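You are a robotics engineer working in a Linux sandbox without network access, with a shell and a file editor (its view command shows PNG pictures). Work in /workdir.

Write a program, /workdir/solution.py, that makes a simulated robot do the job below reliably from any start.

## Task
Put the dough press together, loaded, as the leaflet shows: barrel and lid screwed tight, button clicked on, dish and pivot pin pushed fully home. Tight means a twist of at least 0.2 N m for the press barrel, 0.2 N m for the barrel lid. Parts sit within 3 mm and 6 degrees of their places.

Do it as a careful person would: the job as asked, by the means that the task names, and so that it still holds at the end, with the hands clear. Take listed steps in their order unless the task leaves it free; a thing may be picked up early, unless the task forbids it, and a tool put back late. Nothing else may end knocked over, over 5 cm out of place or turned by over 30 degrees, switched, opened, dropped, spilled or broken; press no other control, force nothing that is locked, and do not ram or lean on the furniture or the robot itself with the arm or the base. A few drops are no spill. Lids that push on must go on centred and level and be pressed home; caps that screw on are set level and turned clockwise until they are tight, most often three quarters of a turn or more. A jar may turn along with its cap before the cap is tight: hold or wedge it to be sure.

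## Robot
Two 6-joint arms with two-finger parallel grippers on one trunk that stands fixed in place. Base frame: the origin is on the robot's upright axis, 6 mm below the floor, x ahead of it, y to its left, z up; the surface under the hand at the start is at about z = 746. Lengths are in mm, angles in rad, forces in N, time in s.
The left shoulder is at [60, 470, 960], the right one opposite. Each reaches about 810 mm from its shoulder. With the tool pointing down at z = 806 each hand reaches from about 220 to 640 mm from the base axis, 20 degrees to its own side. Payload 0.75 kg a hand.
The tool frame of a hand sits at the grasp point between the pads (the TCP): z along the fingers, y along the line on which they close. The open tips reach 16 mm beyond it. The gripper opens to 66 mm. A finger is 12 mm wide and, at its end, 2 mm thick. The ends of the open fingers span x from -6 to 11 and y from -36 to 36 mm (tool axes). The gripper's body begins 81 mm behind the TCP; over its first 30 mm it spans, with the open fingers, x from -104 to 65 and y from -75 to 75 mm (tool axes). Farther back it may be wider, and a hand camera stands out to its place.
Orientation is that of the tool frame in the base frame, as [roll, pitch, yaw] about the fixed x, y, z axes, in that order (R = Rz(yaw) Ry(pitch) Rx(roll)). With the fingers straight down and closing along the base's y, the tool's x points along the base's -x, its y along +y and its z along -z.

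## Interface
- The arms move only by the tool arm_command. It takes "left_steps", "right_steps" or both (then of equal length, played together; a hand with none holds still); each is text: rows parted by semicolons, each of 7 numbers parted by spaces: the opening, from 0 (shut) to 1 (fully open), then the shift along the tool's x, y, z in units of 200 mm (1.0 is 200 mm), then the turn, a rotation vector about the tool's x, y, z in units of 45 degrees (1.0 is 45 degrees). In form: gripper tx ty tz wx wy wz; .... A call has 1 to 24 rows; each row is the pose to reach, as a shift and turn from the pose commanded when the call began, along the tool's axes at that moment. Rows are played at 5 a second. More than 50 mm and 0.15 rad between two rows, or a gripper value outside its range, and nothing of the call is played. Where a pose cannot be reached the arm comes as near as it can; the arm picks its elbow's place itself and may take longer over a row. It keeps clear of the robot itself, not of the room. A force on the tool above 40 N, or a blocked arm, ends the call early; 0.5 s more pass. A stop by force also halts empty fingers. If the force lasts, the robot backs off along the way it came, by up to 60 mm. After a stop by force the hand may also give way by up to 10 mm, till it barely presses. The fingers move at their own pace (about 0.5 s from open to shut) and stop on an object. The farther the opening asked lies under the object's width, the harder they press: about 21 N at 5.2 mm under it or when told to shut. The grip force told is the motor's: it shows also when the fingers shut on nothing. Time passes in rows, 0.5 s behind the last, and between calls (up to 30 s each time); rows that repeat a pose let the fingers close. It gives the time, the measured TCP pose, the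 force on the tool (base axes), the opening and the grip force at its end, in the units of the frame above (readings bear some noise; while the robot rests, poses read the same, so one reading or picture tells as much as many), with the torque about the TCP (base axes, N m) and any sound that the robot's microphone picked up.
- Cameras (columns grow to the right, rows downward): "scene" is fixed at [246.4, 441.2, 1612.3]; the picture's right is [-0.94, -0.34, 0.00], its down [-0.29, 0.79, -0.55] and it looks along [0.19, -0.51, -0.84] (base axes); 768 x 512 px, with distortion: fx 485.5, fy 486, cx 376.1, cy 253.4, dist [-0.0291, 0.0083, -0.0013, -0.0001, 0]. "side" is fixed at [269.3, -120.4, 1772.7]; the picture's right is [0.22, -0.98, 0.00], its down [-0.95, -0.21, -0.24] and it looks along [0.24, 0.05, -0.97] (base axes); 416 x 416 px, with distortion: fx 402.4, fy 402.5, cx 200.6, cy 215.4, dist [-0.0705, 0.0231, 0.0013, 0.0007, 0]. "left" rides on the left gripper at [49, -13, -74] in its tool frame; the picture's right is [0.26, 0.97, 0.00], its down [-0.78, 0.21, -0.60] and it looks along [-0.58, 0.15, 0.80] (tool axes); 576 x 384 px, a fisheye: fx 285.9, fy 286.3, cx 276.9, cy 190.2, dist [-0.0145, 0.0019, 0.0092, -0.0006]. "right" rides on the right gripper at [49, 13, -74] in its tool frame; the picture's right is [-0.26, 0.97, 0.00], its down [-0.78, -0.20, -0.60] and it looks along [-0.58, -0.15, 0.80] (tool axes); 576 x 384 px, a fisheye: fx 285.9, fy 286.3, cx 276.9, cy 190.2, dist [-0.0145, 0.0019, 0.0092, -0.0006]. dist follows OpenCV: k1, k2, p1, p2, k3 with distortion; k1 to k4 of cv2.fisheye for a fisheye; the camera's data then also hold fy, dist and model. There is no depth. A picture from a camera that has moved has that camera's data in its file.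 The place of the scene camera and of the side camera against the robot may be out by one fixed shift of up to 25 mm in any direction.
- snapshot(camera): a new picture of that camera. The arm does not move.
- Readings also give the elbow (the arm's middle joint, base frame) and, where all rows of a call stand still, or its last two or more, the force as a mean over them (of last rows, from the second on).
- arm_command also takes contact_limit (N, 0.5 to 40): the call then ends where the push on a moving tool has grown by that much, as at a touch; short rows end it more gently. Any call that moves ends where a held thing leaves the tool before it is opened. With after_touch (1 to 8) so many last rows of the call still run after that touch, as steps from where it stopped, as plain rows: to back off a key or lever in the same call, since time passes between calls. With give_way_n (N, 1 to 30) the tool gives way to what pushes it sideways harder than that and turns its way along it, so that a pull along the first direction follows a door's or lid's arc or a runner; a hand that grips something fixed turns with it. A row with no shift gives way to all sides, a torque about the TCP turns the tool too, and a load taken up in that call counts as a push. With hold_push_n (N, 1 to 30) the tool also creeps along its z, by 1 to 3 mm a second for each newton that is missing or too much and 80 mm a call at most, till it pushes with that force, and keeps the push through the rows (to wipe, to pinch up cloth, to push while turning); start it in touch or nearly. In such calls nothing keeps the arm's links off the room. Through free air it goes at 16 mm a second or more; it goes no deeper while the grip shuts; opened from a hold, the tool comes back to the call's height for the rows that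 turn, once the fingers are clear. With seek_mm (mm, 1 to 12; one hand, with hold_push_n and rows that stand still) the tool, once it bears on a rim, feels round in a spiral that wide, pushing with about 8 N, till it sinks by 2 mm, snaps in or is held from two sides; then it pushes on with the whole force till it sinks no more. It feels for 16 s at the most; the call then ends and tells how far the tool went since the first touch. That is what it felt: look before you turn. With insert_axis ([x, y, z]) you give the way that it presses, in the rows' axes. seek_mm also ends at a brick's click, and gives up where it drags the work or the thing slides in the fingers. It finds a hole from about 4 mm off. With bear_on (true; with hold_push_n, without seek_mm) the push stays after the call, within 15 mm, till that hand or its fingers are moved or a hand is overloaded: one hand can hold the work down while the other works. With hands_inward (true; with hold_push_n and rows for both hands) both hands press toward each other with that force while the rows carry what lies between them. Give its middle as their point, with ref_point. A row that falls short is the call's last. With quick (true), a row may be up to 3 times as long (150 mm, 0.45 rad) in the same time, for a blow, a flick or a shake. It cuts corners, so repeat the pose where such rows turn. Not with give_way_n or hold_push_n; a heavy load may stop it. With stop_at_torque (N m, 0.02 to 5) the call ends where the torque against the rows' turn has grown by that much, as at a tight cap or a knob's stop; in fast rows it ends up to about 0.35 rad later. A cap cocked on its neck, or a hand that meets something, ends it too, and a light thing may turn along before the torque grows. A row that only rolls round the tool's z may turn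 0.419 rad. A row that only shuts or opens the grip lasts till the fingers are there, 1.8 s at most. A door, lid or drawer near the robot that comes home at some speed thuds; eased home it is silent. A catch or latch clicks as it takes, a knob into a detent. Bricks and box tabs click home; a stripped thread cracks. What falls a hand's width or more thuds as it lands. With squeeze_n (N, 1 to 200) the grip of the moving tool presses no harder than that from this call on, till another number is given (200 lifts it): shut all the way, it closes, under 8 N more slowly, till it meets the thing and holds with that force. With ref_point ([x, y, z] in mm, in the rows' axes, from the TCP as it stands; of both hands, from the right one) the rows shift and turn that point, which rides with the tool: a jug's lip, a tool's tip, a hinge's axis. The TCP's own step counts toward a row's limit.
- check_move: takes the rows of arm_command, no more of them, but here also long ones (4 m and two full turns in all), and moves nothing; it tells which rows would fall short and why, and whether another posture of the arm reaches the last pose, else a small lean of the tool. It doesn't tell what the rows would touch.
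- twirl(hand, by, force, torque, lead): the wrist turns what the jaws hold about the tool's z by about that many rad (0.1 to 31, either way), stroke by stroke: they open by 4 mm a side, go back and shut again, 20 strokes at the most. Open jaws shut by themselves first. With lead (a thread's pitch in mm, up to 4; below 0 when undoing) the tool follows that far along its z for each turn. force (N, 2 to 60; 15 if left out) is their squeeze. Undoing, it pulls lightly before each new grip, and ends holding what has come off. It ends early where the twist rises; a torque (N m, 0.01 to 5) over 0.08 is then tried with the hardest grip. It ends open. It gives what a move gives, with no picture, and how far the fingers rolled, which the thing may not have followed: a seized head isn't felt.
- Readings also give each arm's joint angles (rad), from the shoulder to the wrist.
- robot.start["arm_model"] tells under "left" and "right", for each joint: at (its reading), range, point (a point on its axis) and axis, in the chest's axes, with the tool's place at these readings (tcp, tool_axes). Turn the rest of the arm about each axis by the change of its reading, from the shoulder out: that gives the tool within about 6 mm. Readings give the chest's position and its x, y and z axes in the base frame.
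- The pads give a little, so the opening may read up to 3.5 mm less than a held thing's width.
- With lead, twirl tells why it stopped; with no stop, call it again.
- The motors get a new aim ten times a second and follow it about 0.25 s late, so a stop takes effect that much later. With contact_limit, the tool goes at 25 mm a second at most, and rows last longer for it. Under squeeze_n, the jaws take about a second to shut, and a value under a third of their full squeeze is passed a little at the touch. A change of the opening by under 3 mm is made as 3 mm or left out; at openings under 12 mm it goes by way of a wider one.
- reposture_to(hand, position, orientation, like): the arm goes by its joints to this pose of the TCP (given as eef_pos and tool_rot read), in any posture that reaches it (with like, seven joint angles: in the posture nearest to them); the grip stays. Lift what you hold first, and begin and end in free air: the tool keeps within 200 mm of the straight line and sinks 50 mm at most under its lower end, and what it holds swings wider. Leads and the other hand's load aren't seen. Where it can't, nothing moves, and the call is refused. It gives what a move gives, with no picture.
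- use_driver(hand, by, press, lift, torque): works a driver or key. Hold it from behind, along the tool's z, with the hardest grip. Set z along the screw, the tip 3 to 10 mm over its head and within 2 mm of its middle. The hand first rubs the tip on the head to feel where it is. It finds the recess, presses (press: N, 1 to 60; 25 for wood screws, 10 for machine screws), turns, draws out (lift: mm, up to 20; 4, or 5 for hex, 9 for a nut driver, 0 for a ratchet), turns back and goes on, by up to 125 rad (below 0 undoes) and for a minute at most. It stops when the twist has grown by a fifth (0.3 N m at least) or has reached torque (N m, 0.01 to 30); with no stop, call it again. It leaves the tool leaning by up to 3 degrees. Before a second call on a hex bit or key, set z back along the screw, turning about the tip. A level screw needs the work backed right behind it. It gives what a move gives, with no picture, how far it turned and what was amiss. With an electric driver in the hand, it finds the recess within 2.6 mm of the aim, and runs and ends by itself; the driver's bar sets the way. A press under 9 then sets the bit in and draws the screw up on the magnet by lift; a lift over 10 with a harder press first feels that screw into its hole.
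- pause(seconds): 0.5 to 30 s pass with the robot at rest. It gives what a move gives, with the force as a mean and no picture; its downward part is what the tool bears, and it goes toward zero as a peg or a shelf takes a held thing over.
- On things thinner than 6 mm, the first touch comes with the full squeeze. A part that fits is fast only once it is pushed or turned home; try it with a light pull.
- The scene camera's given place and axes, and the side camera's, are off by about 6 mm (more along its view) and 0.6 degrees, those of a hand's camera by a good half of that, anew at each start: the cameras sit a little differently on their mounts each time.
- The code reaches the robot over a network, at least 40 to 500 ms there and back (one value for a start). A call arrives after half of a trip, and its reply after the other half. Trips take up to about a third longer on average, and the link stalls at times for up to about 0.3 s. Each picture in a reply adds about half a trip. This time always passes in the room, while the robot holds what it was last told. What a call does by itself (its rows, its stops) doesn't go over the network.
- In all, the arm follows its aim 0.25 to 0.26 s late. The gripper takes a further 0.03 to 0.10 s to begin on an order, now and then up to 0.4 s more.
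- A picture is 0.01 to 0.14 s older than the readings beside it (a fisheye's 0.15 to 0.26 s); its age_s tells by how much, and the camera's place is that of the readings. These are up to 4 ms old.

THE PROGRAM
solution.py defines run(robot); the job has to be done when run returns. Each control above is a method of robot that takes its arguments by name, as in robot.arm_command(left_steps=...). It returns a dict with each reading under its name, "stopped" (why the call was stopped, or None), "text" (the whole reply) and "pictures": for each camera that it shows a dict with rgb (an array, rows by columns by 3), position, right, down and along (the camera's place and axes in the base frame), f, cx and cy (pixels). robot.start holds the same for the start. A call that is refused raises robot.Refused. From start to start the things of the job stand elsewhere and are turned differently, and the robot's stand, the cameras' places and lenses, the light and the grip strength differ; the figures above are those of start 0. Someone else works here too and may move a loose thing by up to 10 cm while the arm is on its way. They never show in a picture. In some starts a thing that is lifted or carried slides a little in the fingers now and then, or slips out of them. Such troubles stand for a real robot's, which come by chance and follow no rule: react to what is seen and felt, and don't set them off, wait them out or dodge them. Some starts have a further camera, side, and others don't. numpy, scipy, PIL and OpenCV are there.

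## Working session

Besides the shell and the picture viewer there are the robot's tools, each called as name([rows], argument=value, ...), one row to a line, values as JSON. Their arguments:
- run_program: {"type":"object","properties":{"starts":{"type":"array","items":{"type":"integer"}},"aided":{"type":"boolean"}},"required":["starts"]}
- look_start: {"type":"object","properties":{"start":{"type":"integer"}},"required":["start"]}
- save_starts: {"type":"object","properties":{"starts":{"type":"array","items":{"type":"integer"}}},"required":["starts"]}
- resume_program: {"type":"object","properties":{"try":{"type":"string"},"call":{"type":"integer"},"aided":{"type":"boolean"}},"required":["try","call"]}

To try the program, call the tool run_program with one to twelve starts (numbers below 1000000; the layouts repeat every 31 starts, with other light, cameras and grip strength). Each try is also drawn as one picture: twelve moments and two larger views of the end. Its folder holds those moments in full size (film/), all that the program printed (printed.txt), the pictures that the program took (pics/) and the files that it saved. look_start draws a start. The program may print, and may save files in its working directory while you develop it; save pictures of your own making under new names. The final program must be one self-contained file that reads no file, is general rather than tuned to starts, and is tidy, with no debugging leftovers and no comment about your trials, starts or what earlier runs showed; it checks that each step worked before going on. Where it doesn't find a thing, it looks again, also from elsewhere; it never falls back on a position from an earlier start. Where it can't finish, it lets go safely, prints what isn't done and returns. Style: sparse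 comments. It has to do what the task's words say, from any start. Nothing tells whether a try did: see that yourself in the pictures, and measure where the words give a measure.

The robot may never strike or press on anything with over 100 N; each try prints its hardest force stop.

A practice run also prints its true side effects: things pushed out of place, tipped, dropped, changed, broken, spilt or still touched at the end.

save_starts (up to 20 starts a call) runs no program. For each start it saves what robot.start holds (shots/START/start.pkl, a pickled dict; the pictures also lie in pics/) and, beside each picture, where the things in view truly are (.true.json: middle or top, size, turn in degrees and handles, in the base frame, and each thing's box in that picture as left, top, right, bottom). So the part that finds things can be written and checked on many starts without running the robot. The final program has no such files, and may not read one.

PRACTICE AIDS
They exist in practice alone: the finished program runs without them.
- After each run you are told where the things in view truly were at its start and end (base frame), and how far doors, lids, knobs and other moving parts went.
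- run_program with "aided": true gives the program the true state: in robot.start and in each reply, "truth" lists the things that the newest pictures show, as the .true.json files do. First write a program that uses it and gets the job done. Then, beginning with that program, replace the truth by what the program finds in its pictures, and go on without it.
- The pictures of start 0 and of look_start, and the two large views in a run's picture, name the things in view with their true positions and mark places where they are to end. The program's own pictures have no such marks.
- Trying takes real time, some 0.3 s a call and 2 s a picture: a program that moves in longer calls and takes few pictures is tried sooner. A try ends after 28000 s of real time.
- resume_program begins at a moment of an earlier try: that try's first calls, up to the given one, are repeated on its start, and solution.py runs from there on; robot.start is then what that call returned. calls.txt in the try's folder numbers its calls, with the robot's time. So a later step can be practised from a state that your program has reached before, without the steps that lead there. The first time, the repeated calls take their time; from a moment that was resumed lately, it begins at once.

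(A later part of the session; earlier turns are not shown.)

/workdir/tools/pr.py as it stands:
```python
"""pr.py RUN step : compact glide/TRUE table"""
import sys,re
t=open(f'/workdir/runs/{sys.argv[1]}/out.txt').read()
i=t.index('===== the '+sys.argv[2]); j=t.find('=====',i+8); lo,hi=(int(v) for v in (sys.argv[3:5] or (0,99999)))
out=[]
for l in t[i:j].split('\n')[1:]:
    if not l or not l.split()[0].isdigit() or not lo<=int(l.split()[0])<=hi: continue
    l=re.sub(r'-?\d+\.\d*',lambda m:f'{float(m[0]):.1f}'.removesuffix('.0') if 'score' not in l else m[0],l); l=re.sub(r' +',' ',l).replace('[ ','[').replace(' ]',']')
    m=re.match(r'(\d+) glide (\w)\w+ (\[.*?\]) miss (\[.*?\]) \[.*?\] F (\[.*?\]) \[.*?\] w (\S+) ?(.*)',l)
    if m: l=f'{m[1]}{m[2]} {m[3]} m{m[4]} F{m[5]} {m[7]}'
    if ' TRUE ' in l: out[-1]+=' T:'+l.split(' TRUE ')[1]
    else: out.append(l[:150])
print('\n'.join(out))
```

```bash
cd /workdir && SC=1.3 BOX=100,40,480,340 python3 tools/show.py 056_start84:603,605,607 && cat src/d_track.py
```

```text
# ---------------------------------------------------------------- fitting shapes to pictures

def tint_of(name, colours):
    """How much the colours look like the tint; about 1 for a clear case."""
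    r, g, b = colours[..., 0], colours[..., 1], colours[..., 2]
    total = r + g + b + 24
    red = 4 * (r - g - .7 * abs(g - b)) / total
    if name == 'red':
        return red
    if name == 'steel':
        return -red
    if name == 'gold':
        return 5 * (r - b) / total - 1.6 * np.maximum(red, 0) - 5 * np.maximum(g - r, 0) / total
    if name == 'wood':
        return 4 * (r - b) / total
    if name == 'green':
        return (6 * g - 4 * r - 2 * b) / total
    if name == 'white':
        return 1.5 * np.log(total) - 2 * abs(r - b) / total
    if name == 'black':
        return -np.log(total) - 3 * abs(r - b) / total
    if name == 'dotted':
        (a, b), (_, c) = (np.gradient(slope) for slope in np.gradient(np.log(total)))
        return .5 * np.log(cv2.GaussianBlur(np.maximum(a + c - 1.5 * np.hypot(a - c, 2 * b), 0), (0, 0), 2) + .002)
    return -np.log(total)


class Picture:
    def __init__(self, data):
        self.data, self.size = data, np.array(data['rgb'].shape[1::-1])
        self.image = cv2.GaussianBlur(data['rgb'].astype(np.float32), (0, 0), .6)
        u, _, v = np.linalg.svd(np.c_[data['right'], data['down'], data['along']])
        self.pose = frame(u @ v, data['position'])
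        self.focal, self.tints = data['f'], {}

    def project(self, points):
        """Pixels of points given in the camera's frame."""
        x, y, z, k = points[..., 0], points[..., 1], points[..., 2], self.data.get('dist', [0] * 5)
        if self.data.get('model') == 'fisheye':
            r = np.hypot(x, y) + 1e-9
            angle = np.minimum(np.arctan2(r, z), 1.6)
            s = angle ** 2
            scale = angle * (1 + s * (k[0] + s * (k[1] + s * (k[2] + s * k[3])))) / r
            a, b = x * scale, y * scale
        else:
            x, y = x / np.maximum(z, 1), y / np.maximum(z, 1)
            s = np.minimum(x * x + y * y, 2)
            scale = 1 + s * (k[0] + s * (k[1] + s * k[4]))
            a = x * scale + 2 * k[2] * x * y + k[3] * (s + 2 * x * x)
            b = y * scale + 2 * k[3] * x * y + k[2] * (s + 2 * y * y)
        return np.stack([self.focal * a + self.data['cx'], self.data.get('fy', self.focal) * b + self.data['cy']], -1)

    def inside(self, pixels, margin=4):
        within = ((pixels > margin) & (pixels < self.size - 1 - margin)).all(-1)
        if self.data.get('model') == 'fisheye':
            within &= norm(pixels - [self.data['cx'], self.data['cy']], axis=-1) < 1.03 * self.focal - margin
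        return within

    def colours(self, pixels):
        pixels = pixels.astype(np.float32)
        return cv2.remap(self.image, pixels[..., 0], pixels[..., 1], cv2.INTER_CUBIC, borderMode=cv2.BORDER_REPLICATE)

    def tint(self, name):
        if name not in self.tints:
            self.tints[name] = tint_of(name, self.image)
        return self.tints[name]

    def agreement(self, pixels, normals, kinds, reach):
        """For many outlines at once: how well the picture changes across each, judged reach pixels to either side."""
        total, worth = np.zeros(len(pixels)), 0
        for kind in set(kinds):
            rows, tint = kinds == kind, self.tint(kind)
            aside = normals[rows] * (min(reach, 1.8) if kind == 'hole' else reach)
            inner, outer = (cv2.remap(tint, (pixels[:, rows] + side * aside).astype(np.float32), None, cv2.INTER_LINEAR,
                                      borderMode=cv2.BORDER_REPLICATE) for side in (-1, 1))
            change, weight = inner - outer, {'crease': .25, 'grey': .6}.get(kind, 1)
            change = abs(change) if weight < 1 else change
            total += weight * (np.maximum(change, -.1) / (abs(change) + .25) * self.inside(pixels[:, rows])).sum(1)
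            worth += weight * rows.sum()
        return total / worth


def hidden(points, blockers, margin=-.8):
    """Which points lie behind a blocker; all in the camera's frame."""
    covered, reach = np.zeros(len(points), bool), norm(points, axis=1)
    for shape, pose in blockers:
        covered |= hits(shape, inv(pose)[:3, 3], points @ pose[:3, :3], margin).min(0) < 1 - 3 / reach
    return covered


class Outline:
    """The visible edge points of a shape at a pose in the camera's frame."""

    def __init__(self, picture, shape, pose, blockers=(), step=None):
        eye = inv(pose)[:3, 3]
        step = step or np.clip(norm(eye) / 60, 1.5, 3.1)
        found = [(*edge, np.full(len(edge[0]), i)) for i, solid in enumerate(shape) for edge in solid.edges(eye, step)]
        points, along, away, owner = (np.concatenate(column) for column in zip(*found))
        rays = points - eye
        reach = norm(rays, axis=1)
        outward = unit(np.cross(rays, along))
        outward *= np.where((outward * away).sum(1) < 0, -1, 1)[:, None]
        tints = np.array([solid.tint for solid in shape] + ['none'])
        aside = outward * reach[:, None] * .004
        outer, inner = hits(shape, eye, rays + aside), hits(shape, eye, rays - aside)
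        beyond = tints[np.where(np.isfinite(outer.min(0)), outer.argmin(0), -1)]
        alike = beyond == tints[owner]
        seam = alike & (outer.argmin(0) != inner.argmin(0))
        seam &= np.maximum(abs(outer.min(0) - 1), abs(inner.min(0) - 1)) * reach < 4
        pixels = picture.project(place(pose, points))
        tangent = picture.project(place(pose, points + along)) - pixels
        normal = unit(tangent[:, ::-1] * [1, -1])
        normal *= np.sign(((picture.project(place(pose, points + outward)) - pixels) * normal).sum(1))[:, None]
        keep = ~seam & (hits(shape, eye, rays, .35).min(0) > 1 - 1.2 / reach)
        keep &= norm(tangent, axis=1) > .12 * picture.focal / reach
        whole = keep.sum()
        keep &= picture.inside(pixels) & ~hidden(place(pose, points), blockers)
        self.share, self.keep = keep.sum() / max(whole, 1), keep
        self.points, self.pixels, self.normal = points[keep], pixels[keep], normal[keep]
        self.kind, self.owner = np.where(alike, 'crease', tints[owner])[keep], owner[keep]

    def evidence(self, picture, reach):
        """Offsets along each normal, with the contrast and the edge's plausibility there."""
        offsets = np.arange(-reach - 2, reach + 2.1, .5)
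        line = self.pixels[:, None] + self.normal[:, None] * offsets[None, :, None]
        tangent = (self.normal[:, ::-1] * [1, -1])[:, None] * np.where(self.kind == 'hole', .4, 1)[:, None, None]
        profile = sum(picture.colours(line + tangent * k) for k in (-1, 0, 1)) / 3
        contrast = norm(profile[:, 5:-3] - profile[:, 3:-5], axis=2)
        weight = contrast / (contrast + 8)
        for kind in set(self.kind):
            rows = self.kind == kind
            if kind in ('crease', 'grey'):
                weight[rows] *= .5
            else:
                tint = tint_of(kind, profile[rows])
                weight[rows] *= np.clip((tint[:, :-8] - tint[:, 8:]) / .4, 0, 1)
        return offsets[4:-4], contrast, weight

    def candidates(self, picture, reach):
        offsets, contrast, weight = self.evidence(picture, reach)
        a, b, c = contrast[:, :-2], contrast[:, 1:-1], contrast[:, 2:]
        where = offsets[1:-1] + .25 * (a - c) / np.minimum(a - 2 * b + c, -1e-6)
        weight = np.where((b > a) & (b >= c) & (b > 2.5), weight[:, 1:-1], 0)
        best = np.argsort(-weight, axis=1)[:, :3]
        return np.take_along_axis(where, best, 1), np.take_along_axis(weight, best, 1)


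FINE = ((6, 2.5), (4, 1.2), (3, .8))


class Guess:
    """A shape's likely pose in the camera's frame, with its spread (mm, degrees) about a basis fixed in the shape."""

    def __init__(self, shape, pose, spread, basis=np.eye(4), blockers=()):
        self.shape, self.pose, self.basis, self.blockers = shape, pose, basis, blockers
        self.spread = np.array(spread, float) * [1, 1, 1, 1.75, 1.75, 1.75]

    def moved(self, pose, amount):
        return pose @ self.basis @ twist(amount * TWIST_UNITS) @ inv(self.basis)


class Fit:
    """Moves a shape till its edges lie on the picture's.

    info weighs a twist of the result; score is the share of edge points that found their edge.
    """

    def __init__(self, picture, guess, start=None, stages=FINE):
        prior = np.diag(1 / guess.spread ** 2)
        self.pose, self.info = guess.pose if start is None else start, prior * 0
        self.score = self.merit = self.count = 0
        for reach, width in stages:
            self.outline = line = Outline(picture, guess.shape, self.pose, guess.blockers)
            if len(line.points) < 12:
                return
            where, weight = line.candidates(picture, reach)
            rows = np.arange(len(where))

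            def offset(T):
                return ((picture.project(place(T, line.points)) - line.pixels) * line.normal).sum(1)

            slope = np.array([offset(guess.moved(self.pose, d * .01)) * 100 for d in np.eye(6)]).T
            for _ in range(5):
                miss = where - offset(self.pose)[:, None]
                trust = weight / (1 + (miss / width) ** 2) ** 2
                self.miss, self.trust = miss[rows, trust.argmax(1)], trust.max(1)
                self.info = slope.T @ (slope * self.trust[:, None]) / width ** 2
                drift = untwist(inv(guess.pose @ guess.basis) @ self.pose @ guess.basis) / TWIST_UNITS
                pull = slope.T @ (self.trust * self.miss) / width ** 2 - prior @ drift
                self.pose = guess.moved(self.pose, np.linalg.solve(self.info + prior, pull))
        good = (abs(self.miss) < 1.2) & (self.trust > .08)
        worth = np.where(line.kind == 'crease', .3, 1)
        self.count, self.score = good.sum(), good @ worth / worth.sum()
        self.merit = (worth * np.sqrt(self.trust)).sum() / (worth.sum() + 10)


def search(picture, guess, tries=1500):
    """Draws poses from the guess, narrows in on those whose outline suits the picture, and fits the best."""
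    random, leaders, width, best = np.random.default_rng(0), np.zeros((1, 6)), 1.2 * guess.spread, guess.pose
    for stage in range(5):
        line = Outline(picture, guess.shape, best, guess.blockers)
        if len(line.points) < 12:
            break
        some = random.permutation(len(line.points))[:160]
        amounts = leaders[random.integers(len(leaders), size=tries)] + random.normal(size=(tries, 6)) * width
        amounts[:len(leaders)] = leaders
        turns = Rotation.from_rotvec(amounts[:, 3:] / 100).as_matrix()
        points = place(inv(guess.basis), line.points[some]) @ turns.transpose(0, 2, 1) + amounts[:, None, :3]
        pixels = picture.project(place(guess.pose @ guess.basis, points).astype(np.float32))
        scale = picture.focal / norm(best[:3, 3]) * norm(np.r_[width[:3], width[3:] / 100 * points.std((0, 1)).max()])
        scores = picture.agreement(pixels, line.normal[some], line.kind[some], np.clip(scale / 5, 1.3, 9))
        scores -= .002 * ((amounts / guess.spread) ** 2).sum(1)
        order = np.argsort(-scores)
        leaders, ranked = amounts[order[:25]], pixels[order[:25]]
        best, width, tries = guess.moved(guess.pose, leaders[0]), width * .45, 700
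        if scale < 2.5:
            break
    starts = [best]
    if stage:
        apart = np.flatnonzero(norm(ranked - ranked[0], axis=2).mean(1) > 2.5)
        starts += [guess.moved(guess.pose, leaders[i]) for i in apart[:1]]
    return max((Fit(picture, guess, start) for start in starts), key=lambda fit: fit.merit)
```

View /workdir/v/m.png

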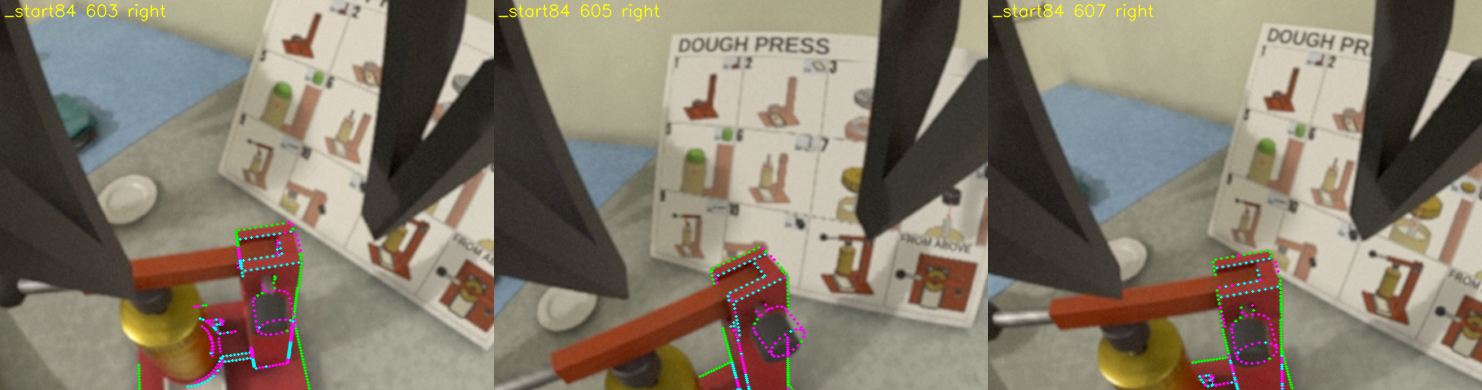

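```bash
cd /workdir && python3 tools/pr.py 056_start72 lever 697 733 | cut -c1-150; echo ......; python3 tools/pr.py 056_start72 lever 762 846 | grep -v "calibration\|fit \['[^l]\|LOCATE [^l]\|travel" | cut -c1-150
```

```text
697 held lever score 0.92 0.66 n 219 moved [0.45 -0.03 1.86] [-0.54 -0.07 -0.22]
698 travel left [373.8 81.8 984.6] q [-0.9 0.5 1.1 -0 1.6 0.4] vias 1 miss [0.5 -0.8 0.5] w 11.5 
699l [373.8 81.8 960.6] m[-0.5 0.3 0.1] F[1 -0.6 2] 
700 held lever score 0.66 0.42 n 179 moved [0.52 0.04 0.96] [-0.03 3.92 -0.81]
700 fit ['stand'] score 0.93 n 271 moved [-0.45 0.28 -0.23] [-0.2 -0.04 0.78]
701l [374 78.2 961.5] m[-0.4 0.3 0.5] F[8.6 -10.7 0.1] 
702 held lever score 0.62 0.39 n 167 moved [-0.01 0.01 -0.] [-0.01 0. -0.]
702 fit ['stand'] score 0.94 n 280 moved [-0.38 -0.24 -0.13] [-0.32 -0.12 0.71]
703l [375.2 73.3 961.6] m[-0.5 0.3 -0.3] F[-6.1 9.2 -4.9] 
704l [375.8 71.4 961.6] m[0.9 -0 0.1] F[-7.4 9.3 -4.1]  T:lever [-39.6 0.4 199] yaw -1 tilt 4 [178 221]
705l [377.4 67 961.7] m[-0.1 2.7 -0.9] F[-10 14 -3.2] 
705 feed 22 [0.5 0.1 -1.2] [0 0 0] T:lever [-37.4 0.8 199] yaw -1 tilt 4 [178 220]
706l [377.9 65.2 961.7] m[-0.4 4.4 -0.7] F[-11.2 17 -2.1] 
706 feed 21.9 [0.5 0.1 -1.3] [0 0 0] T:lever [-37.4 0.8 199] yaw -1 tilt 4 [178 220]
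707l [375.5 72.3 962.5] m[0.5 -0.7 -0.9] F[9 -10.2 0.5] 
708l [377.7 64.5 962.5] m[-0.6 4.7 -0.3] F[-12.7 18.1 -3.2] 
708 feed 21.7 [0.2 0.1 -0.6] [0 0 0] T:lever [-37.4 0.8 200] yaw -1 tilt 4 [180 221]
709l [375.4 72 962.9] m[1 -0.3 -0.2] F[8.4 -11.2 -0.2] 
710l [377.8 63.7 962.9] m[-0.2 4.7 0.4] F[-12.2 18.9 -2] 
710 feed 20.8 [0 0 1] [0 0 0] T:lever [-36.5 0.5 201] yaw -2 tilt 5 [180 223]
711l [377 71.5 961.9] m[0.1 -0.8 -1.3] F[8.4 -10.8 0.4] 
712l [379.5 62.7 961.9] m[-0.4 5.3 -1.2] F[-12.3 18.9 -3.4] 
712 feed 20 [1.1 0.3 -1.9] [1.3 0.4 -0.4] T:lever [-37.3 5 199] yaw -3 tilt 4 [178 220]
713l [375.2 70.2 964.3] m[0.9 0.9 -0.1] F[8.4 -9.4 -1.2] 
714l [377.9 60.8 964.3] m[-0.2 4.6 -0.1] F[-11.3 19.3 -4] 
714 feed 17.9 [-0.6 -0.2 1.4] [-0.8 -0.2 1.1] T:lever [-36.9 3.8 202] yaw -4 tilt 4 [181 224]
715l [378.4 58.8 964.3] m[-0.1 4.4 0.1] F[-11.9 18.7 -2.8] 
715 feed 15.5 [-0.7 -0.2 1.8] [-0.8 -0.2 1.1] T:lever [-35.9 3.5 203] yaw -4 tilt 4 [181 224]
716l [379.1 56.5 964.3] m[-0.1 5.3 -0.5] F[-11.6 18.1 -4.1] 
716 feed 14.1 [-0.2 -0.1 1] [-0.8 -0.2 1.1] T:lever [-37.3 6.1 202] yaw -5 tilt 4 [181 223]
717l [377.3 64.6 963.2] m[0.6 -0.7 -0.3] F[8.4 -10.9 -0.1] 
718l [379.9 55.3 963.2] m[-0.2 3.9 -1.2] F[-12.1 19.2 -3.5] 
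718 feed 11.4 [-0.1 -0 -0.9] [0 0 0] T:lever [-37.1 7.2 200] yaw -6 tilt 4 [179 222]
719l [380.7 52.7 963.2] m[-0.1 4.6 -1] F[-13.4 19.6 -3.1] 
719 feed 9.3 [0.1 0 -0.7] [0 0 0] T:lever [-35.8 7.7 201] yaw -6 tilt 4 [179 222]
720l [381.3 50.6 963.2] m[0.4 4.5 -1.1] F[-12.6 19.1 -2.9] 
720 feed 7 [0.7 0.2 -0.8] [0 0 0] T:lever [-36.1 10.1 200] yaw -7 tilt 4 [179 222]
721l [381.9 48.4 963.2] m[0.6 4.9 -0.7] F[-11.1 18.5 -3] 
721 feed 5 [1 0.3 -0.4] [0 0 0] T:lever [-34.8 10.6 201] yaw -7 tilt 4 [179 222]
722l [382.4 46.5 963.2] m[0.6 5 -0.5] F[-12.1 19.2 -3.7] 
722 feed 3.1 [0.9 0.2 -0.2] [0 0 0] T:lever [-34.8 10.6 201] yaw -7 tilt 4 [180 222]
723l [383.4 45.5 959.7] m[0.4 3.9 2.5] F[-7.7 13.8 1.4]  T:lever [-32.6 10.8 201] yaw -7 tilt 5 [178 223]
724l [383.7 44.5 957.7] m[0.8 3.6 4.3] F[-4.9 10.4 3.2]  T:lever [-32.8 13.1 200] yaw -8 tilt 5 [177 223]
725l [383.7 44.5 955.7] m[1.1 -0.2 0.5] F[-1.7 3.6 -1.1]  T:lever [-26.9 11.6 194] yaw -7 tilt 6 [171 217]
726l [383.4 45.5 952.7] m[0.6 -0.6 1.4] F[6.8 -8.7 -1.9]  T:lever [-28.2 11.1 192] yaw -7 tilt 5 [169 215]
728 grip left 30.2 30.4 0.1 
729l [384.5 45.2 998.9] m[-1.2 0.7 -3.2] F[-7.9 10.4 -4.7]  T:lever [-28.2 11.1 191] yaw -7 tilt 7 [165 216]
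730 travel left [380 440 977.3] q [-0.1 -0.2 2.1 -0 1.1 -0.1] vias 0 miss [1.5 -0.6 0.1] w 30.4 
731 travel right [290.8 36.3 998.2] q [1.4 0.4 1.4 -0.9 1 1.5] vias 0 miss [0 -2.2 0.1] w 65.9 
732 fit ['stand'] score 0.80 n 190 moved [-0.33 -18.48 -0.7] [0.2 0.28 5.95]
732 fit ['lever'] score 0.69 n 138 moved [-2.86 8.18 0.37] [-3.99 -1.5 0.55]
732 SEEN lever [-8.7 0.4 0.4] [-0.1 -4.3 0.5] 0.7 T:lever [-28.2 11.1 191] yaw -7 tilt 7 [165 216] T:stand [380.8 30.7 748] -67 tilt 0
732 TROUBLE Trouble('the lever is not in its place') lay_lever_in>unfit
733l [380 440 977.3] m[0.6 -0.1 -0] F[5.2 -0.2 -0.7] 
......
767 fit ['lever'] score 0.81 n 148 moved [5.47 -3.32 -1.36] [-0.25 -0.08 1.24]
767 fit ['lever'] score 0.72 n 118 moved [3.5 -6.07 0.54] [-0.28 -0.3 0.87]
767 fit ['lever'] score 0.60 n 122 moved [1.9 1.33 0.32] [0.09 0.04 -2.28]
767 fit ['lever'] score 0.52 n 83 moved [1.55 0.67 0.87] [0. 0. -2.42]
767 fit ['lever'] score 0.79 n 95 moved [1.33 1.82 -0.74] [0.17 0.11 -2.05]
767 fit ['lever'] score 0.61 n 60 moved [0.76 0.88 0.25] [0.08 0.02 -2.41]
767 LOCATE lever [381.58 52.35] merit 0.49 score 0.72 others []
767 FETCH lever left tilt -12 cost 0.3 seat 0.1 0.1
769 fit ['lever'] score 0.56 n 111 moved [1.09 -1.11 0.1] [-0.14 0.12 -4.27]
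769 fit ['lever'] score 0.24 n 48 moved [1.16 8.82 0.38] [-0.03 0.05 -10.06]
770l [386.1 39.5 992.2] m[-0.6 -1.5 0.5] F[-6.7 6.8 -1.6] 
771l [386.1 39.5 961.2] m[-0.8 -1.2 0.8] F[0.3 -1.6 4.3] 
772l [386 39.5 953.2] m[-0.4 -0.3 -0.1] F[0 -2.2 3.7] 
773 grip left 0 11.5 33.3 
774l [386.1 39.5 958.4] m[-0.9 0.9 -1.4] F[0.3 -0.9 -6.4] 
774 feed 41.2 [-1 0.9 0] [0 0 0] T:lever [-29.6 10.6 195] yaw -7 tilt 7 [169 220]
775l [386.1 39.5 963] m[-0.7 0.8 -2.6] F[-0.2 -1.1 -6.3] 
775 feed 37.8 [-0.8 0.8 0] [0 0 0] T:lever [-29.2 11.5 198] yaw -7 tilt 7 [173 223]
776l [386.1 39.5 966.4] m[-0.6 0.5 -1.9] F[-0.1 -1.4 -6.4] 
776 feed 33.7 [-0.7 0.5 0] [0 0 0] T:lever [-28.2 11.1 203] yaw -7 tilt 7 [177 228]
777l [386.1 39.5 970.5] m[-0.7 0.9 -0.9] F[-0.3 0 -6.5] 
777 feed 28.6 [-0.8 0.9 0] [0 0 0] T:lever [-29.6 10.6 208] yaw -7 tilt 7 [182 233]
778l [386.1 39.5 975.6] m[-0.6 0.8 -1.7] F[0.3 -0.6 -7.5] 
778 feed 24.3 [-0.7 0.8 0] [0 0 0] T:lever [-29.6 10.6 212] yaw -7 tilt 7 [186 237]
779l [386.1 39.5 998.2] m[-1.1 0.8 -1.5] F[0 -1.2 -6.5] 
780 held lever score 0.76 0.56 n 200 moved [0.93 0.11 0.41] [0.26 0.05 -0.35]
782l [366 63.7 960.1] m[0.9 1.4 -0.2] F[0.5 -1.6 1.7] 
783 held lever score 0.57 0.41 n 166 moved [0. 0.02 -0.] [-0. -0. -0.02]
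784l [367.2 59.2 959.1] m[0.2 0.1 0.7] F[-7 7.4 -2.8] 
785 held lever score 0.48 0.35 n 147 moved [-0. 0.01 -0.] [0. -0. -0.01]
786l [369 54.7 959.5] m[0.3 0.6 -0.1] F[-6.6 7.3 -4.6] 
787l [369.8 52.8 959.5] m[0.4 0.3 -0.3] F[-6.6 8.2 -4.1]  T:lever [-48.2 0 199] yaw 0 tilt 3 [180 217]
788l [371.6 48.8 959.6] m[-0.9 -0.2 0.9] F[-6.3 8.3 -3.7] 
788 feed 19.8 [-0.8 -0.3 0.9] [0 0 0] T:lever [-43.6 -1.9 200] yaw 0 tilt 3 [181 218]
789l [373.2 44.9 959.6] m[-1.1 -0.3 -0.1] F[-6.3 8.9 -4.2] 
789 feed 15.5 [-1 -0.4 -0.1] [0 0 0] T:lever [-39.1 -1.7 199] yaw 0 tilt 3 [180 217]
790l [374.9 40.9 959.6] m[-1.6 1.8 0.5] F[-6.7 10.1 -1.8] 
790 feed 13.3 [-1.1 -0.5 0.1] [0 0 0] T:lever [-36.9 -1.5 200] yaw 0 tilt 3 [181 218]
791l [375.8 38.9 959.6] m[-1.4 3.1 0.6] F[-13 18.7 -1.3] 
791 feed 12.4 [-0.6 -0.3 -0.2] [0 0 0] T:lever [-37.4 -0.2 200] yaw -1 tilt 2 [182 218]
792l [373.6 45.1 959.7] m[-1.2 -0.2 -0.2] F[7.7 -10.2 -0.6] 
793l [376.8 37.7 959.7] m[-2.4 3.2 2.8] F[-13.4 17.9 -3.3] 
793 feed 11.4 [-1.4 -0.6 2] [0 0 0] T:lever [-36.5 -0.6 201] yaw -1 tilt 2 [183 219]
794l [374.8 44.5 958.6] m[-0.5 0.2 0.1] F[8 -10.6 -0.8] 
795l [378.2 36.5 958.6] m[-0.5 -0.7 0.2] F[-6.8 9.7 -3.8] 
795 feed 5.3 [0.3 0.1 -0.7] [0 0 0] T:lever [-30.7 0.2 198] yaw 0 tilt 3 [178 217]
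796l [380.6 31 958.6] m[-0.5 0.2 -0.8] F[-7.6 9.1 -3.8] 
796 feed 0.1 [0.6 0.2 -1.9] [0 0 0] T:lever [-24.9 1 197] yaw 0 tilt 3 [178 217]
797l [380.4 28 957.6] m[-0.1 0.3 0.5] F[-7.3 10.4 -4.5]  T:lever [-22.2 -0.2 197] yaw 0 tilt 3 [178 217]
798l [380.8 27.1 955.6] m[0.1 0.2 1.2] F[-5.4 9.9 -3.2]  T:lever [-20.8 0.4 196] yaw 0 tilt 3 [177 216]
799l [380.8 27.1 953.6] m[0 0.1 0.5] F[0.7 0 0.7]  T:lever [-20.8 0.4 193] yaw 0 tilt 3 [174 213]
800l [380.4 28 950.6] m[0.1 -0.1 3] F[6.7 -6.7 -2]  T:lever [-21.2 -0.6 193] yaw 0 tilt 4 [173 213]
802 grip left 30.2 30.4 0.1 
803l [380.3 28.1 998.2] m[-1.1 -0.3 -0.6] F[-0.1 0.5 -4.3]  T:lever [-20.8 0.4 193] yaw 0 tilt 1 [177 208]
806 fit ['lever'] score 0.93 n 148 moved [-1.91 3.88 -1.27] [-0.47 -0.21 0.08]
806 SEEN lever [-4.3 -0.2 -1.3] [0 -0.5 0.1] 0.9 T:lever [-20.8 0.4 193] yaw 0 tilt 1 [177 208] T:stand [380.8 29.7 748] -67 tilt 0
806 TROUBLE Trouble('the lever is not in its place') lay_lever_in>unfit
807l [380 440 977.5] m[-0.5 -0.6 -0.3] F[6.9 -1.1 1.2] 
808r [300 -10.7 998.4] m[0.8 0.3 -0.3] F[-2.7 -7.6 -1.3] 
843 fit ['lever'] score 0.70 n 133 moved [-0.69 0.89 0.75] [0. -0. -0.86]
843 fit ['lever'] score 0.45 n 80 moved [-0.78 0.76 -0.15] [-0.02 -0.03 -1.2]
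843 fit ['lever'] score 0.85 n 116 moved [0.84 -1.68 -0.34] [0.12 -0.04 0.19]
843 fit ['lever'] score 0.75 n 98 moved [1.15 -0.22 -1.12] [0.08 0.05 0.31]
843 fit ['lever'] score 0.86 n 120 moved [0.09 0.23 -0.91] [-0.11 -0.06 -0.49]
843 fit ['lever'] score 0.74 n 98 moved [1.47 0.75 -3.02] [-0.02 -0.03 -0.33]
843 LOCATE lever [371.88 47.92] merit 0.51 score 0.79 others []
843 FETCH lever left tilt -12 cost 0.3 seat 0.1 0.1
845 fit ['lever'] score 0.27 n 49 moved [1.61 -4.68 0.34] [-0.02 0.04 -4.02]
845 fit ['lever'] score 0.42 n 95 moved [-0.75 -6.78 3.61] [-0.09 -0.32 -1.31]
845 TROUBLE Trouble('the lever is not where it was') lay_lever_in>fetch_lever>fetch>pick>take_hold
846l [376.9 35.8 998.1] m[-1.1 0.2 0.2] F[-6.2 7 -2.5] 
```

```bash
cd /workdir && python3 tools/pr.py 056_start72 lever 780 786 | cut -c1-150;  COLS=3 python3 tools/show.py 056_start72:697,700,769,780,785,845
```

```text
780 held lever score 0.76 0.56 n 200 moved [0.93 0.11 0.41] [0.26 0.05 -0.35]
781 travel left [366 63.7 984.1] q [-0.9 0.4 1.3 -0.1 1.3 0.3] vias 0 miss [-0 -1.7 -0.8] w 11.5 
782l [366 63.7 960.1] m[0.9 1.4 -0.2] F[0.5 -1.6 1.7] 
783 held lever score 0.57 0.41 n 166 moved [0. 0.02 -0.] [-0. -0. -0.02]
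783 fit ['stand'] score 0.93 n 228 moved [-0.26 -0.49 -0.81] [-0.16 -0.15 -0.01]
784l [367.2 59.2 959.1] m[0.2 0.1 0.7] F[-7 7.4 -2.8] 
785 held lever score 0.48 0.35 n 147 moved [-0. 0.01 -0.] [0. -0. -0.01]
785 fit ['stand'] score 0.95 n 247 moved [-0.56 -0.19 -0.47] [-0.11 -0.08 0.08]
786l [369 54.7 959.5] m[0.3 0.6 -0.1] F[-6.6 7.3 -4.6] 
```

View /workdir/v/m.png

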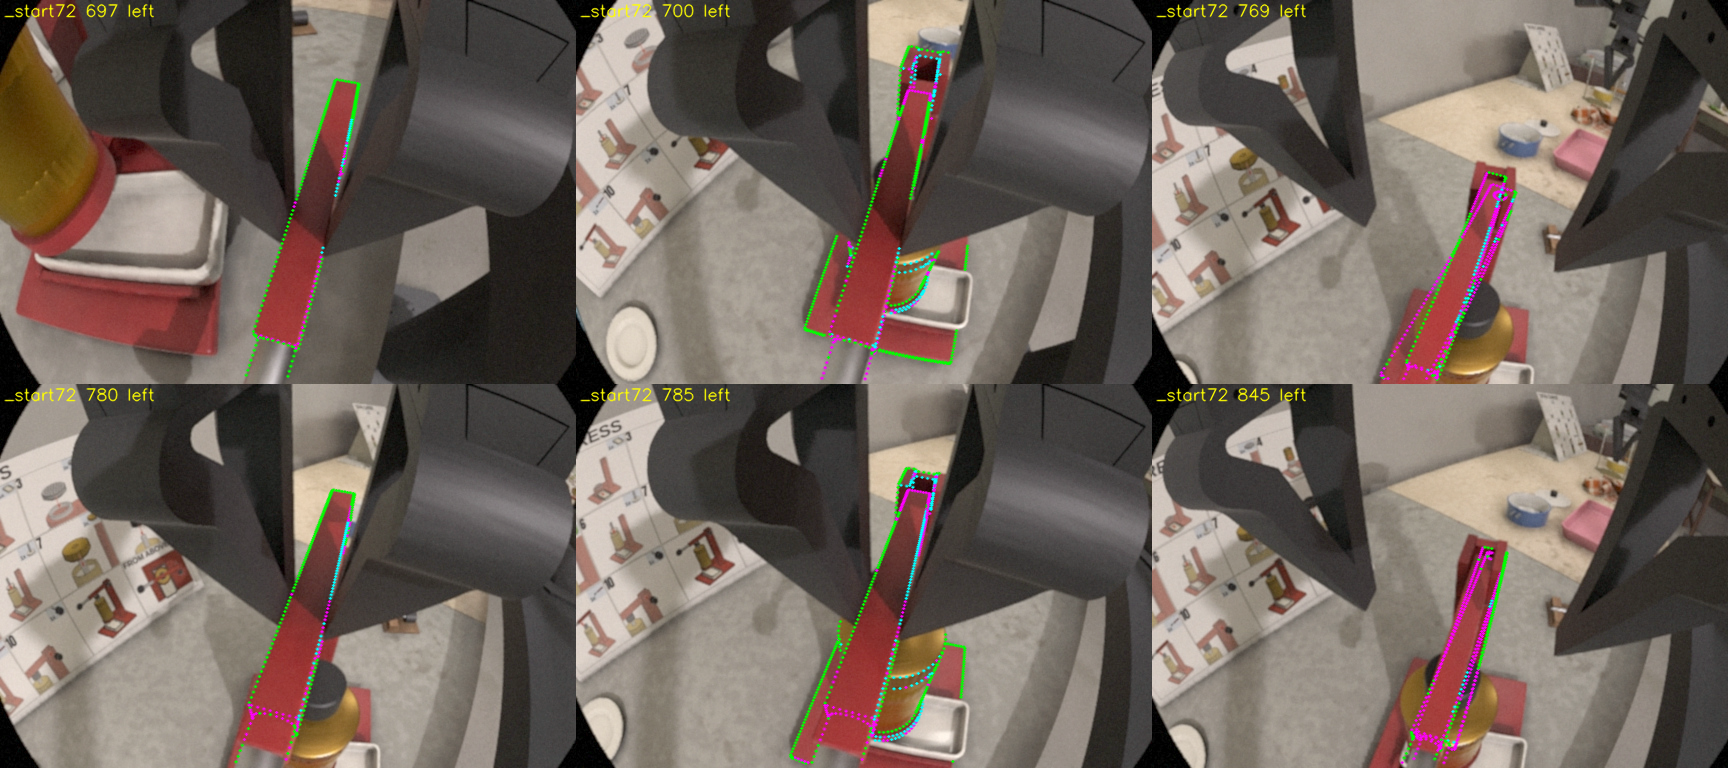

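```bash
cd /workdir && python3 tools/pr.py 056_start68 lever 628 752 | grep -v "calibration\|fit \['[^l]\|LOCATE [^l]\|travel\|^[0-9]*[lr] " | grep -v "^6[67][0-9] fit\|^73. fit" | cut -c1-150; cat dev/refit.py; cat dev/holds.py; cat dev/fake.py; sed -n 1,81p src/y_debug.py | grep -n "def record" -A8
```

```text
628 ASIDE lever right -> [265 60 751.2] cost 0.6
631 fit ['lever'] score 0.85 n 162 moved [-2.92 -1.61 -0.36] [0.44 -0.29 -0.14]
631 fit ['lever'] score 0.44 n 89 moved [-1.88 0.15 -0.77] [-0. 0.01 0.81]
635 grip right 0 11.5 33.3 
636 STOP stopped in row 6 (right hand): the held thing left the tool; the commanded pose is now the measured one
636 TROUBLE Stopped('the right arm stopped: stopped in row 6 (right hand): the held thing left the tool; the commanded pose is now the measured one') 
671 LOCATE lever [499.64 -256.37] merit 0.60 score 0.88 others []
671 ASIDE lever right -> [340 -75 751.4] cost 0.8
678 grip right 0 15.5 32.7 
680 held lever score 0.84 0.56 n 186 moved [0.6 0.09 0.23] [0.09 0.48 0.4]
685 grip right 30.2 30.4 0.1 
686 FETCH lever left tilt -22 cost 0.9 seat 0.2 0.1
689 fit ['lever'] score 0.73 n 132 moved [-3.7 3.1 9.1] [-0.63 0.01 -0.4]
689 fit ['lever'] score 0.75 n 144 moved [0.02 2.35 -0.56] [0.31 0.52 0.02]
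693 grip left 0 15.5 33.3 
695 held lever score 0.87 0.62 n 200 moved [-1.16 -0.18 -1.42] [-0.04 0.67 0.23]
695 ASIDE lever left -> [340 -75 751.4] cost 1
700 grip left 30.2 30.4 0 
701 TROUBLE Blocked('the lever cannot be rolled over') lay_lever_in>fetch_lever>roll_lever_over
737 LOCATE lever [340.78 -76.42] merit 0.57 score 0.82 others []
737 FETCH lever left tilt -22 cost 1 seat 0.2 0.1
743 grip left 0 15.5 32.8 
745 held lever score 0.85 0.61 n 195 moved [-0.94 -0.08 -3.53] [-0.14 0.74 -0.36]
745 ASIDE lever left -> [280 -15 751.2] cost 0.2
750 grip left 30.2 30.4 0 
751 TROUBLE Blocked('the lever cannot be rolled over') lay_lever_in>fetch_lever>roll_lever_over
"""refit.py GLOBS thing : replays the in-hand fits of logged runs with the current find_held"""
import sys,re; sys.path.insert(0,'/workdir/tools')
from L import *
b=Bench(FakeRobot(0)); A={'left':b.left,'right':b.right}; thing={t.name:t for t in NAMES}[sys.argv[2]]
ALL=[];ims=[];labs=[]
for d in sorted(sum((glob.glob('/workdir/runs/'+g) for g in sys.argv[1].split(',')),[])):
    run=d.split('/')[-1]; S={l[2]:l for l in shots(run)}; new=True
    for l in open(d+'/out.txt'):
        if re.match(r'\d+ grip \w+ 0 ',l): new=True
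        m=re.match(r'(\d+) +held (\w+) score (\S+) (\S+) n (\d+) moved \[(.*?)\] \[(.*?)\]',l)
        if not m or m[2]!=thing.name or int(m[1]) not in S: continue
        s=S[int(m[1])]; a=A[s[1]]; a.q,a.width,a.mount,a.held=s[4],s[5],s[6],thing
        if new:
            ch=twist(np.r_[np.array(m[6].split(),float),rad(np.array(m[7].split(),float))])
            a.hold=PAD@inv(ch)@inv(PAD)@a.mount@s[8][0]['pose']; a.grasp=inv(a.hold)
        v=View.__new__(View); v.bench,v.arm,v.q,v.picture,v.fits=b,a,a.q,P(s),[]; v.hand=[(finger_solids(a.width),inv(a.mount))]
        old=a.hold; v.find_held(*[.4]*new); c=untwist(inv(PAD)@a.hold@inv(old)@PAD); c[3:]=deg(c[3:]); f=v.fits[-1]
        ALL.append(np.r_[new,c,f['score']])
        if abs(c[3:]).max()>(2.5 if new else 1.5) or abs(c[:3]).max()>(5 if new else 2) or f['score']<.55:
            print(run,m[1],'first' if new else 'again','tilt',round(deg(np.arctan2(a.grasp[2,0],-a.grasp[2,2]))),'x',round(a.grasp[0,0]),'%.2f'%f['score'],c.round(1),'w',a.width,np.array(MERITS[-2:]).ravel())
            import show; ims.append(show.pic(s[:8]+([f],),.8)); labs.append(run+' '+m[1])
        new=False
ALL=np.array(ALL)
for k in (1,0): print('first' if k else 'again',(ALL[:,0]==k).sum(),ALL[ALL[:,0]==k,1:].mean(0),ALL[ALL[:,0]==k,1:].std(0))
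if ims: mont(ims[:9],3,'/workdir/v/m.png',1.,labs[:9])
import re,glob,sys,numpy as np,collections
N=collections.Counter()
for d in sorted(sum((glob.glob('/workdir/runs/'+g) for g in sys.argv[1].split(',')),[])):
    for l in open(d+'/out.txt'):
        m=re.match(r'(\d+) +held (\w+) score (\S+) (\S+) n (\d+) moved \[(.*?)\] \[(.*?)\]',l)
        if m:
            t,r=np.array(m[6].split(),float),np.array(m[7].split(),float); N[m[2]]+=1
            if abs(r).max()>3 or abs(t).max()>4.5 or abs(t[1])>1.5: print(d[-11:],m[1],m[2],m[3],m[5],t.round(1),r.round(1))
print(N)
import sys; sys.path.insert(0,'/workdir/tools')
import L
from L import *
CLOCK=[0.]
def _send(self,orders,**o):
    last=self.order
    for q in orders:
        d=untwist(inv(self.links(last)[-1])@self.links(q)[-1]); CLOCK[0]+=.2*max(1,np.ceil(norm(d[:3])/47),np.ceil(norm(d[3:])/.145)); last=q
    CLOCK[0]+=.8
    self.order=orders[-1]; self.q=self.aim; self.torque=.5*(not WRONG[0])
    if self.opening: self.width=self.opening
    elif not self.held:
        p=(self.tool()@PAD)[:3,3][None]; P=B[0].poses([PLUNGER,DOUGH]*(LID in B[0].fitted))
        t=min((t for t in P if t.width),key=lambda t:t.gap(P[t],p)); self.width=t.width if t.gap(P[t],p)<5 else 0
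def _restart(self,q): self.q=self.aim=self.order=q
class FF:
    score=merit=1.;count=100
class FV:
    def __init__(s,bench,arm): s.bench,s.arm=bench,arm; CLOCK[0]+=.8; PICS[0]+=1; WRONG[0]&=not bench.wrong_ends
    def find(s,shape,pose,*a,**k): f=FF(); f.world=pose; return f
    def find_press(s,*a,**k): return s.find(0,s.bench.stand)
    def find_held(s,*a,**k): return FF()
B=[None]; PICS=[0]; WRONG=[False]
Arm.send=_send; Arm.restart=_restart; L.View=FV; Calibration.update=lambda *a:True
def fake(n,out=None):
    b=Bench(FakeRobot(n%31)); B[0]=b; CLOCK[0]=0; PICS[0]=0; WRONG[0]=n%2==1
    P=true_poses(truth(n%31)); r=np.random.default_rng(n)
    if LEAFLET not in P: P[LEAFLET]=LEAF[n%31] if n%31 in LEAF else shift(max(place(p,t.points)[:,0].max() for t,p in P.items())+22,P[STAND][1,3],P[STAND][2,3])
    if n>30:
        for _ in range(200):
            S=shift(*r.uniform(-70,70,2))@P[STAND]
            if min(footprint_gap(STAND,S,place(p,t.points)).min() for t,p in P.items() if t is not STAND)>10: P[STAND]=S; break
    if n>61:
        P={t:shift(*r.normal(size=2)*2)@p for t,p in true_poses(truth(n%31)).items()}|{LEAFLET:P[LEAFLET]}; g=shift(*r.normal(size=2)*6); P={t:g@p for t,p in P.items()}
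        P[BARREL]=P[BARREL]@(FLIP if r.random()<.5 else np.eye(4))
    b.calibration=Calibration(b.arms,P.pop(STAND))
    if n>61:
        for a in b.arms: a.errors[:6]=r.normal(size=6)*[1,.5,.5,3,3,3]
    b.loose=P; b.ground=ground_of(b)
    OUT[:]=[out] if out else []
    return b
LEAF=pickle.load(open('/workdir/dev/leaf.pkl','rb'))
def top(b,label='',sc=.55):
    im=np.full((int(620*sc),int(1000*sc),3),255,np.uint8); f=lambda P:np.c_[(520-P[:,1])*sc,(790-P[:,0])*sc].astype(np.int32)
    g=np.array([(x,y,0) for x in range(170,790,10) for y in range(-480,520,10)])
    for u in f(g[b.ground.gap(g)<0]): cv2.circle(im,tuple(int(v) for v in u),3,(230,230,230),-1)
    for t,p in b.poses().items():
        P=f(place(p,t.points)); cv2.polylines(im,[cv2.convexHull(P)],True,(0,0,200) if t is STAND else (0,0,0),1); cv2.putText(im,t.name[:3],tuple(int(v) for v in P.mean(0)-[10,0]),0,.35,(200,0,0))
    cv2.polylines(im,[cv2.convexHull(f(place(b.stand,COLUMN.points)))],True,(0,0,200),1)
    for a in b.arms:
        cv2.polylines(im,[f(np.array([T[:3,3] for T in a.links(a.q)]))],False,(0,150,0),1)
    cv2.putText(im,label,(5,12),0,.45,(0,0,0)); return im
_jab=Arm.jab
def jab(s,by,rows): _jab(s,by,rows); s.heard+='snap'
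Arm.jab=jab
def from_cp(path,out=None):
    cp=pickle.load(open(glob.glob('/workdir/runs/'+path+'*')[0],'rb')); b=Bench(FakeRobot(0)); B[0]=b; by={t.name:t for t in NAMES}
    for a,d in zip(b.arms,cp['arms']): vars(a).update(d)
    vars(b).update(cp['rest']); b.ground=Placed(Box('none',*b.ground[0].T),b.ground[1])
    b.loose,b.fitted=({by[k]:v for k,v in cp[w].items()} for w in ('loose','fitted')); b.calibration.state,b.calibration.covariance=cp['state'],cp['cov']
    OUT[:]=[out] if out else []
    return b
51:def record(fit):
52-    o = fit.outline
53-    good = (abs(fit.miss) < 1.2) & (fit.trust > .08) if hasattr(fit, 'miss') and len(fit.miss) == len(o.pixels) else np.zeros(len(o.pixels), bool)
54-    return dict(pixels=o.pixels.astype(np.float32), crease=o.kind == 'crease', good=good, pose=fit.pose, score=fit.score)
55-
56-
57-NAMES = {STAND: 'dough press stand', DISH: 'catch dish', DIE: 'noodle die', BARREL: 'press barrel', DOUGH: 'dough roll', PLUNGER: 'plunger', LID: 'barrel lid',
58-         BUTTON: 'thrust button', LEVER: 'press lever', PIN: 'pivot pin', CRADLE: 'pin cradle', SAUCER: 'dough saucer', LEAFLET: 'leaflet'}
59-
```

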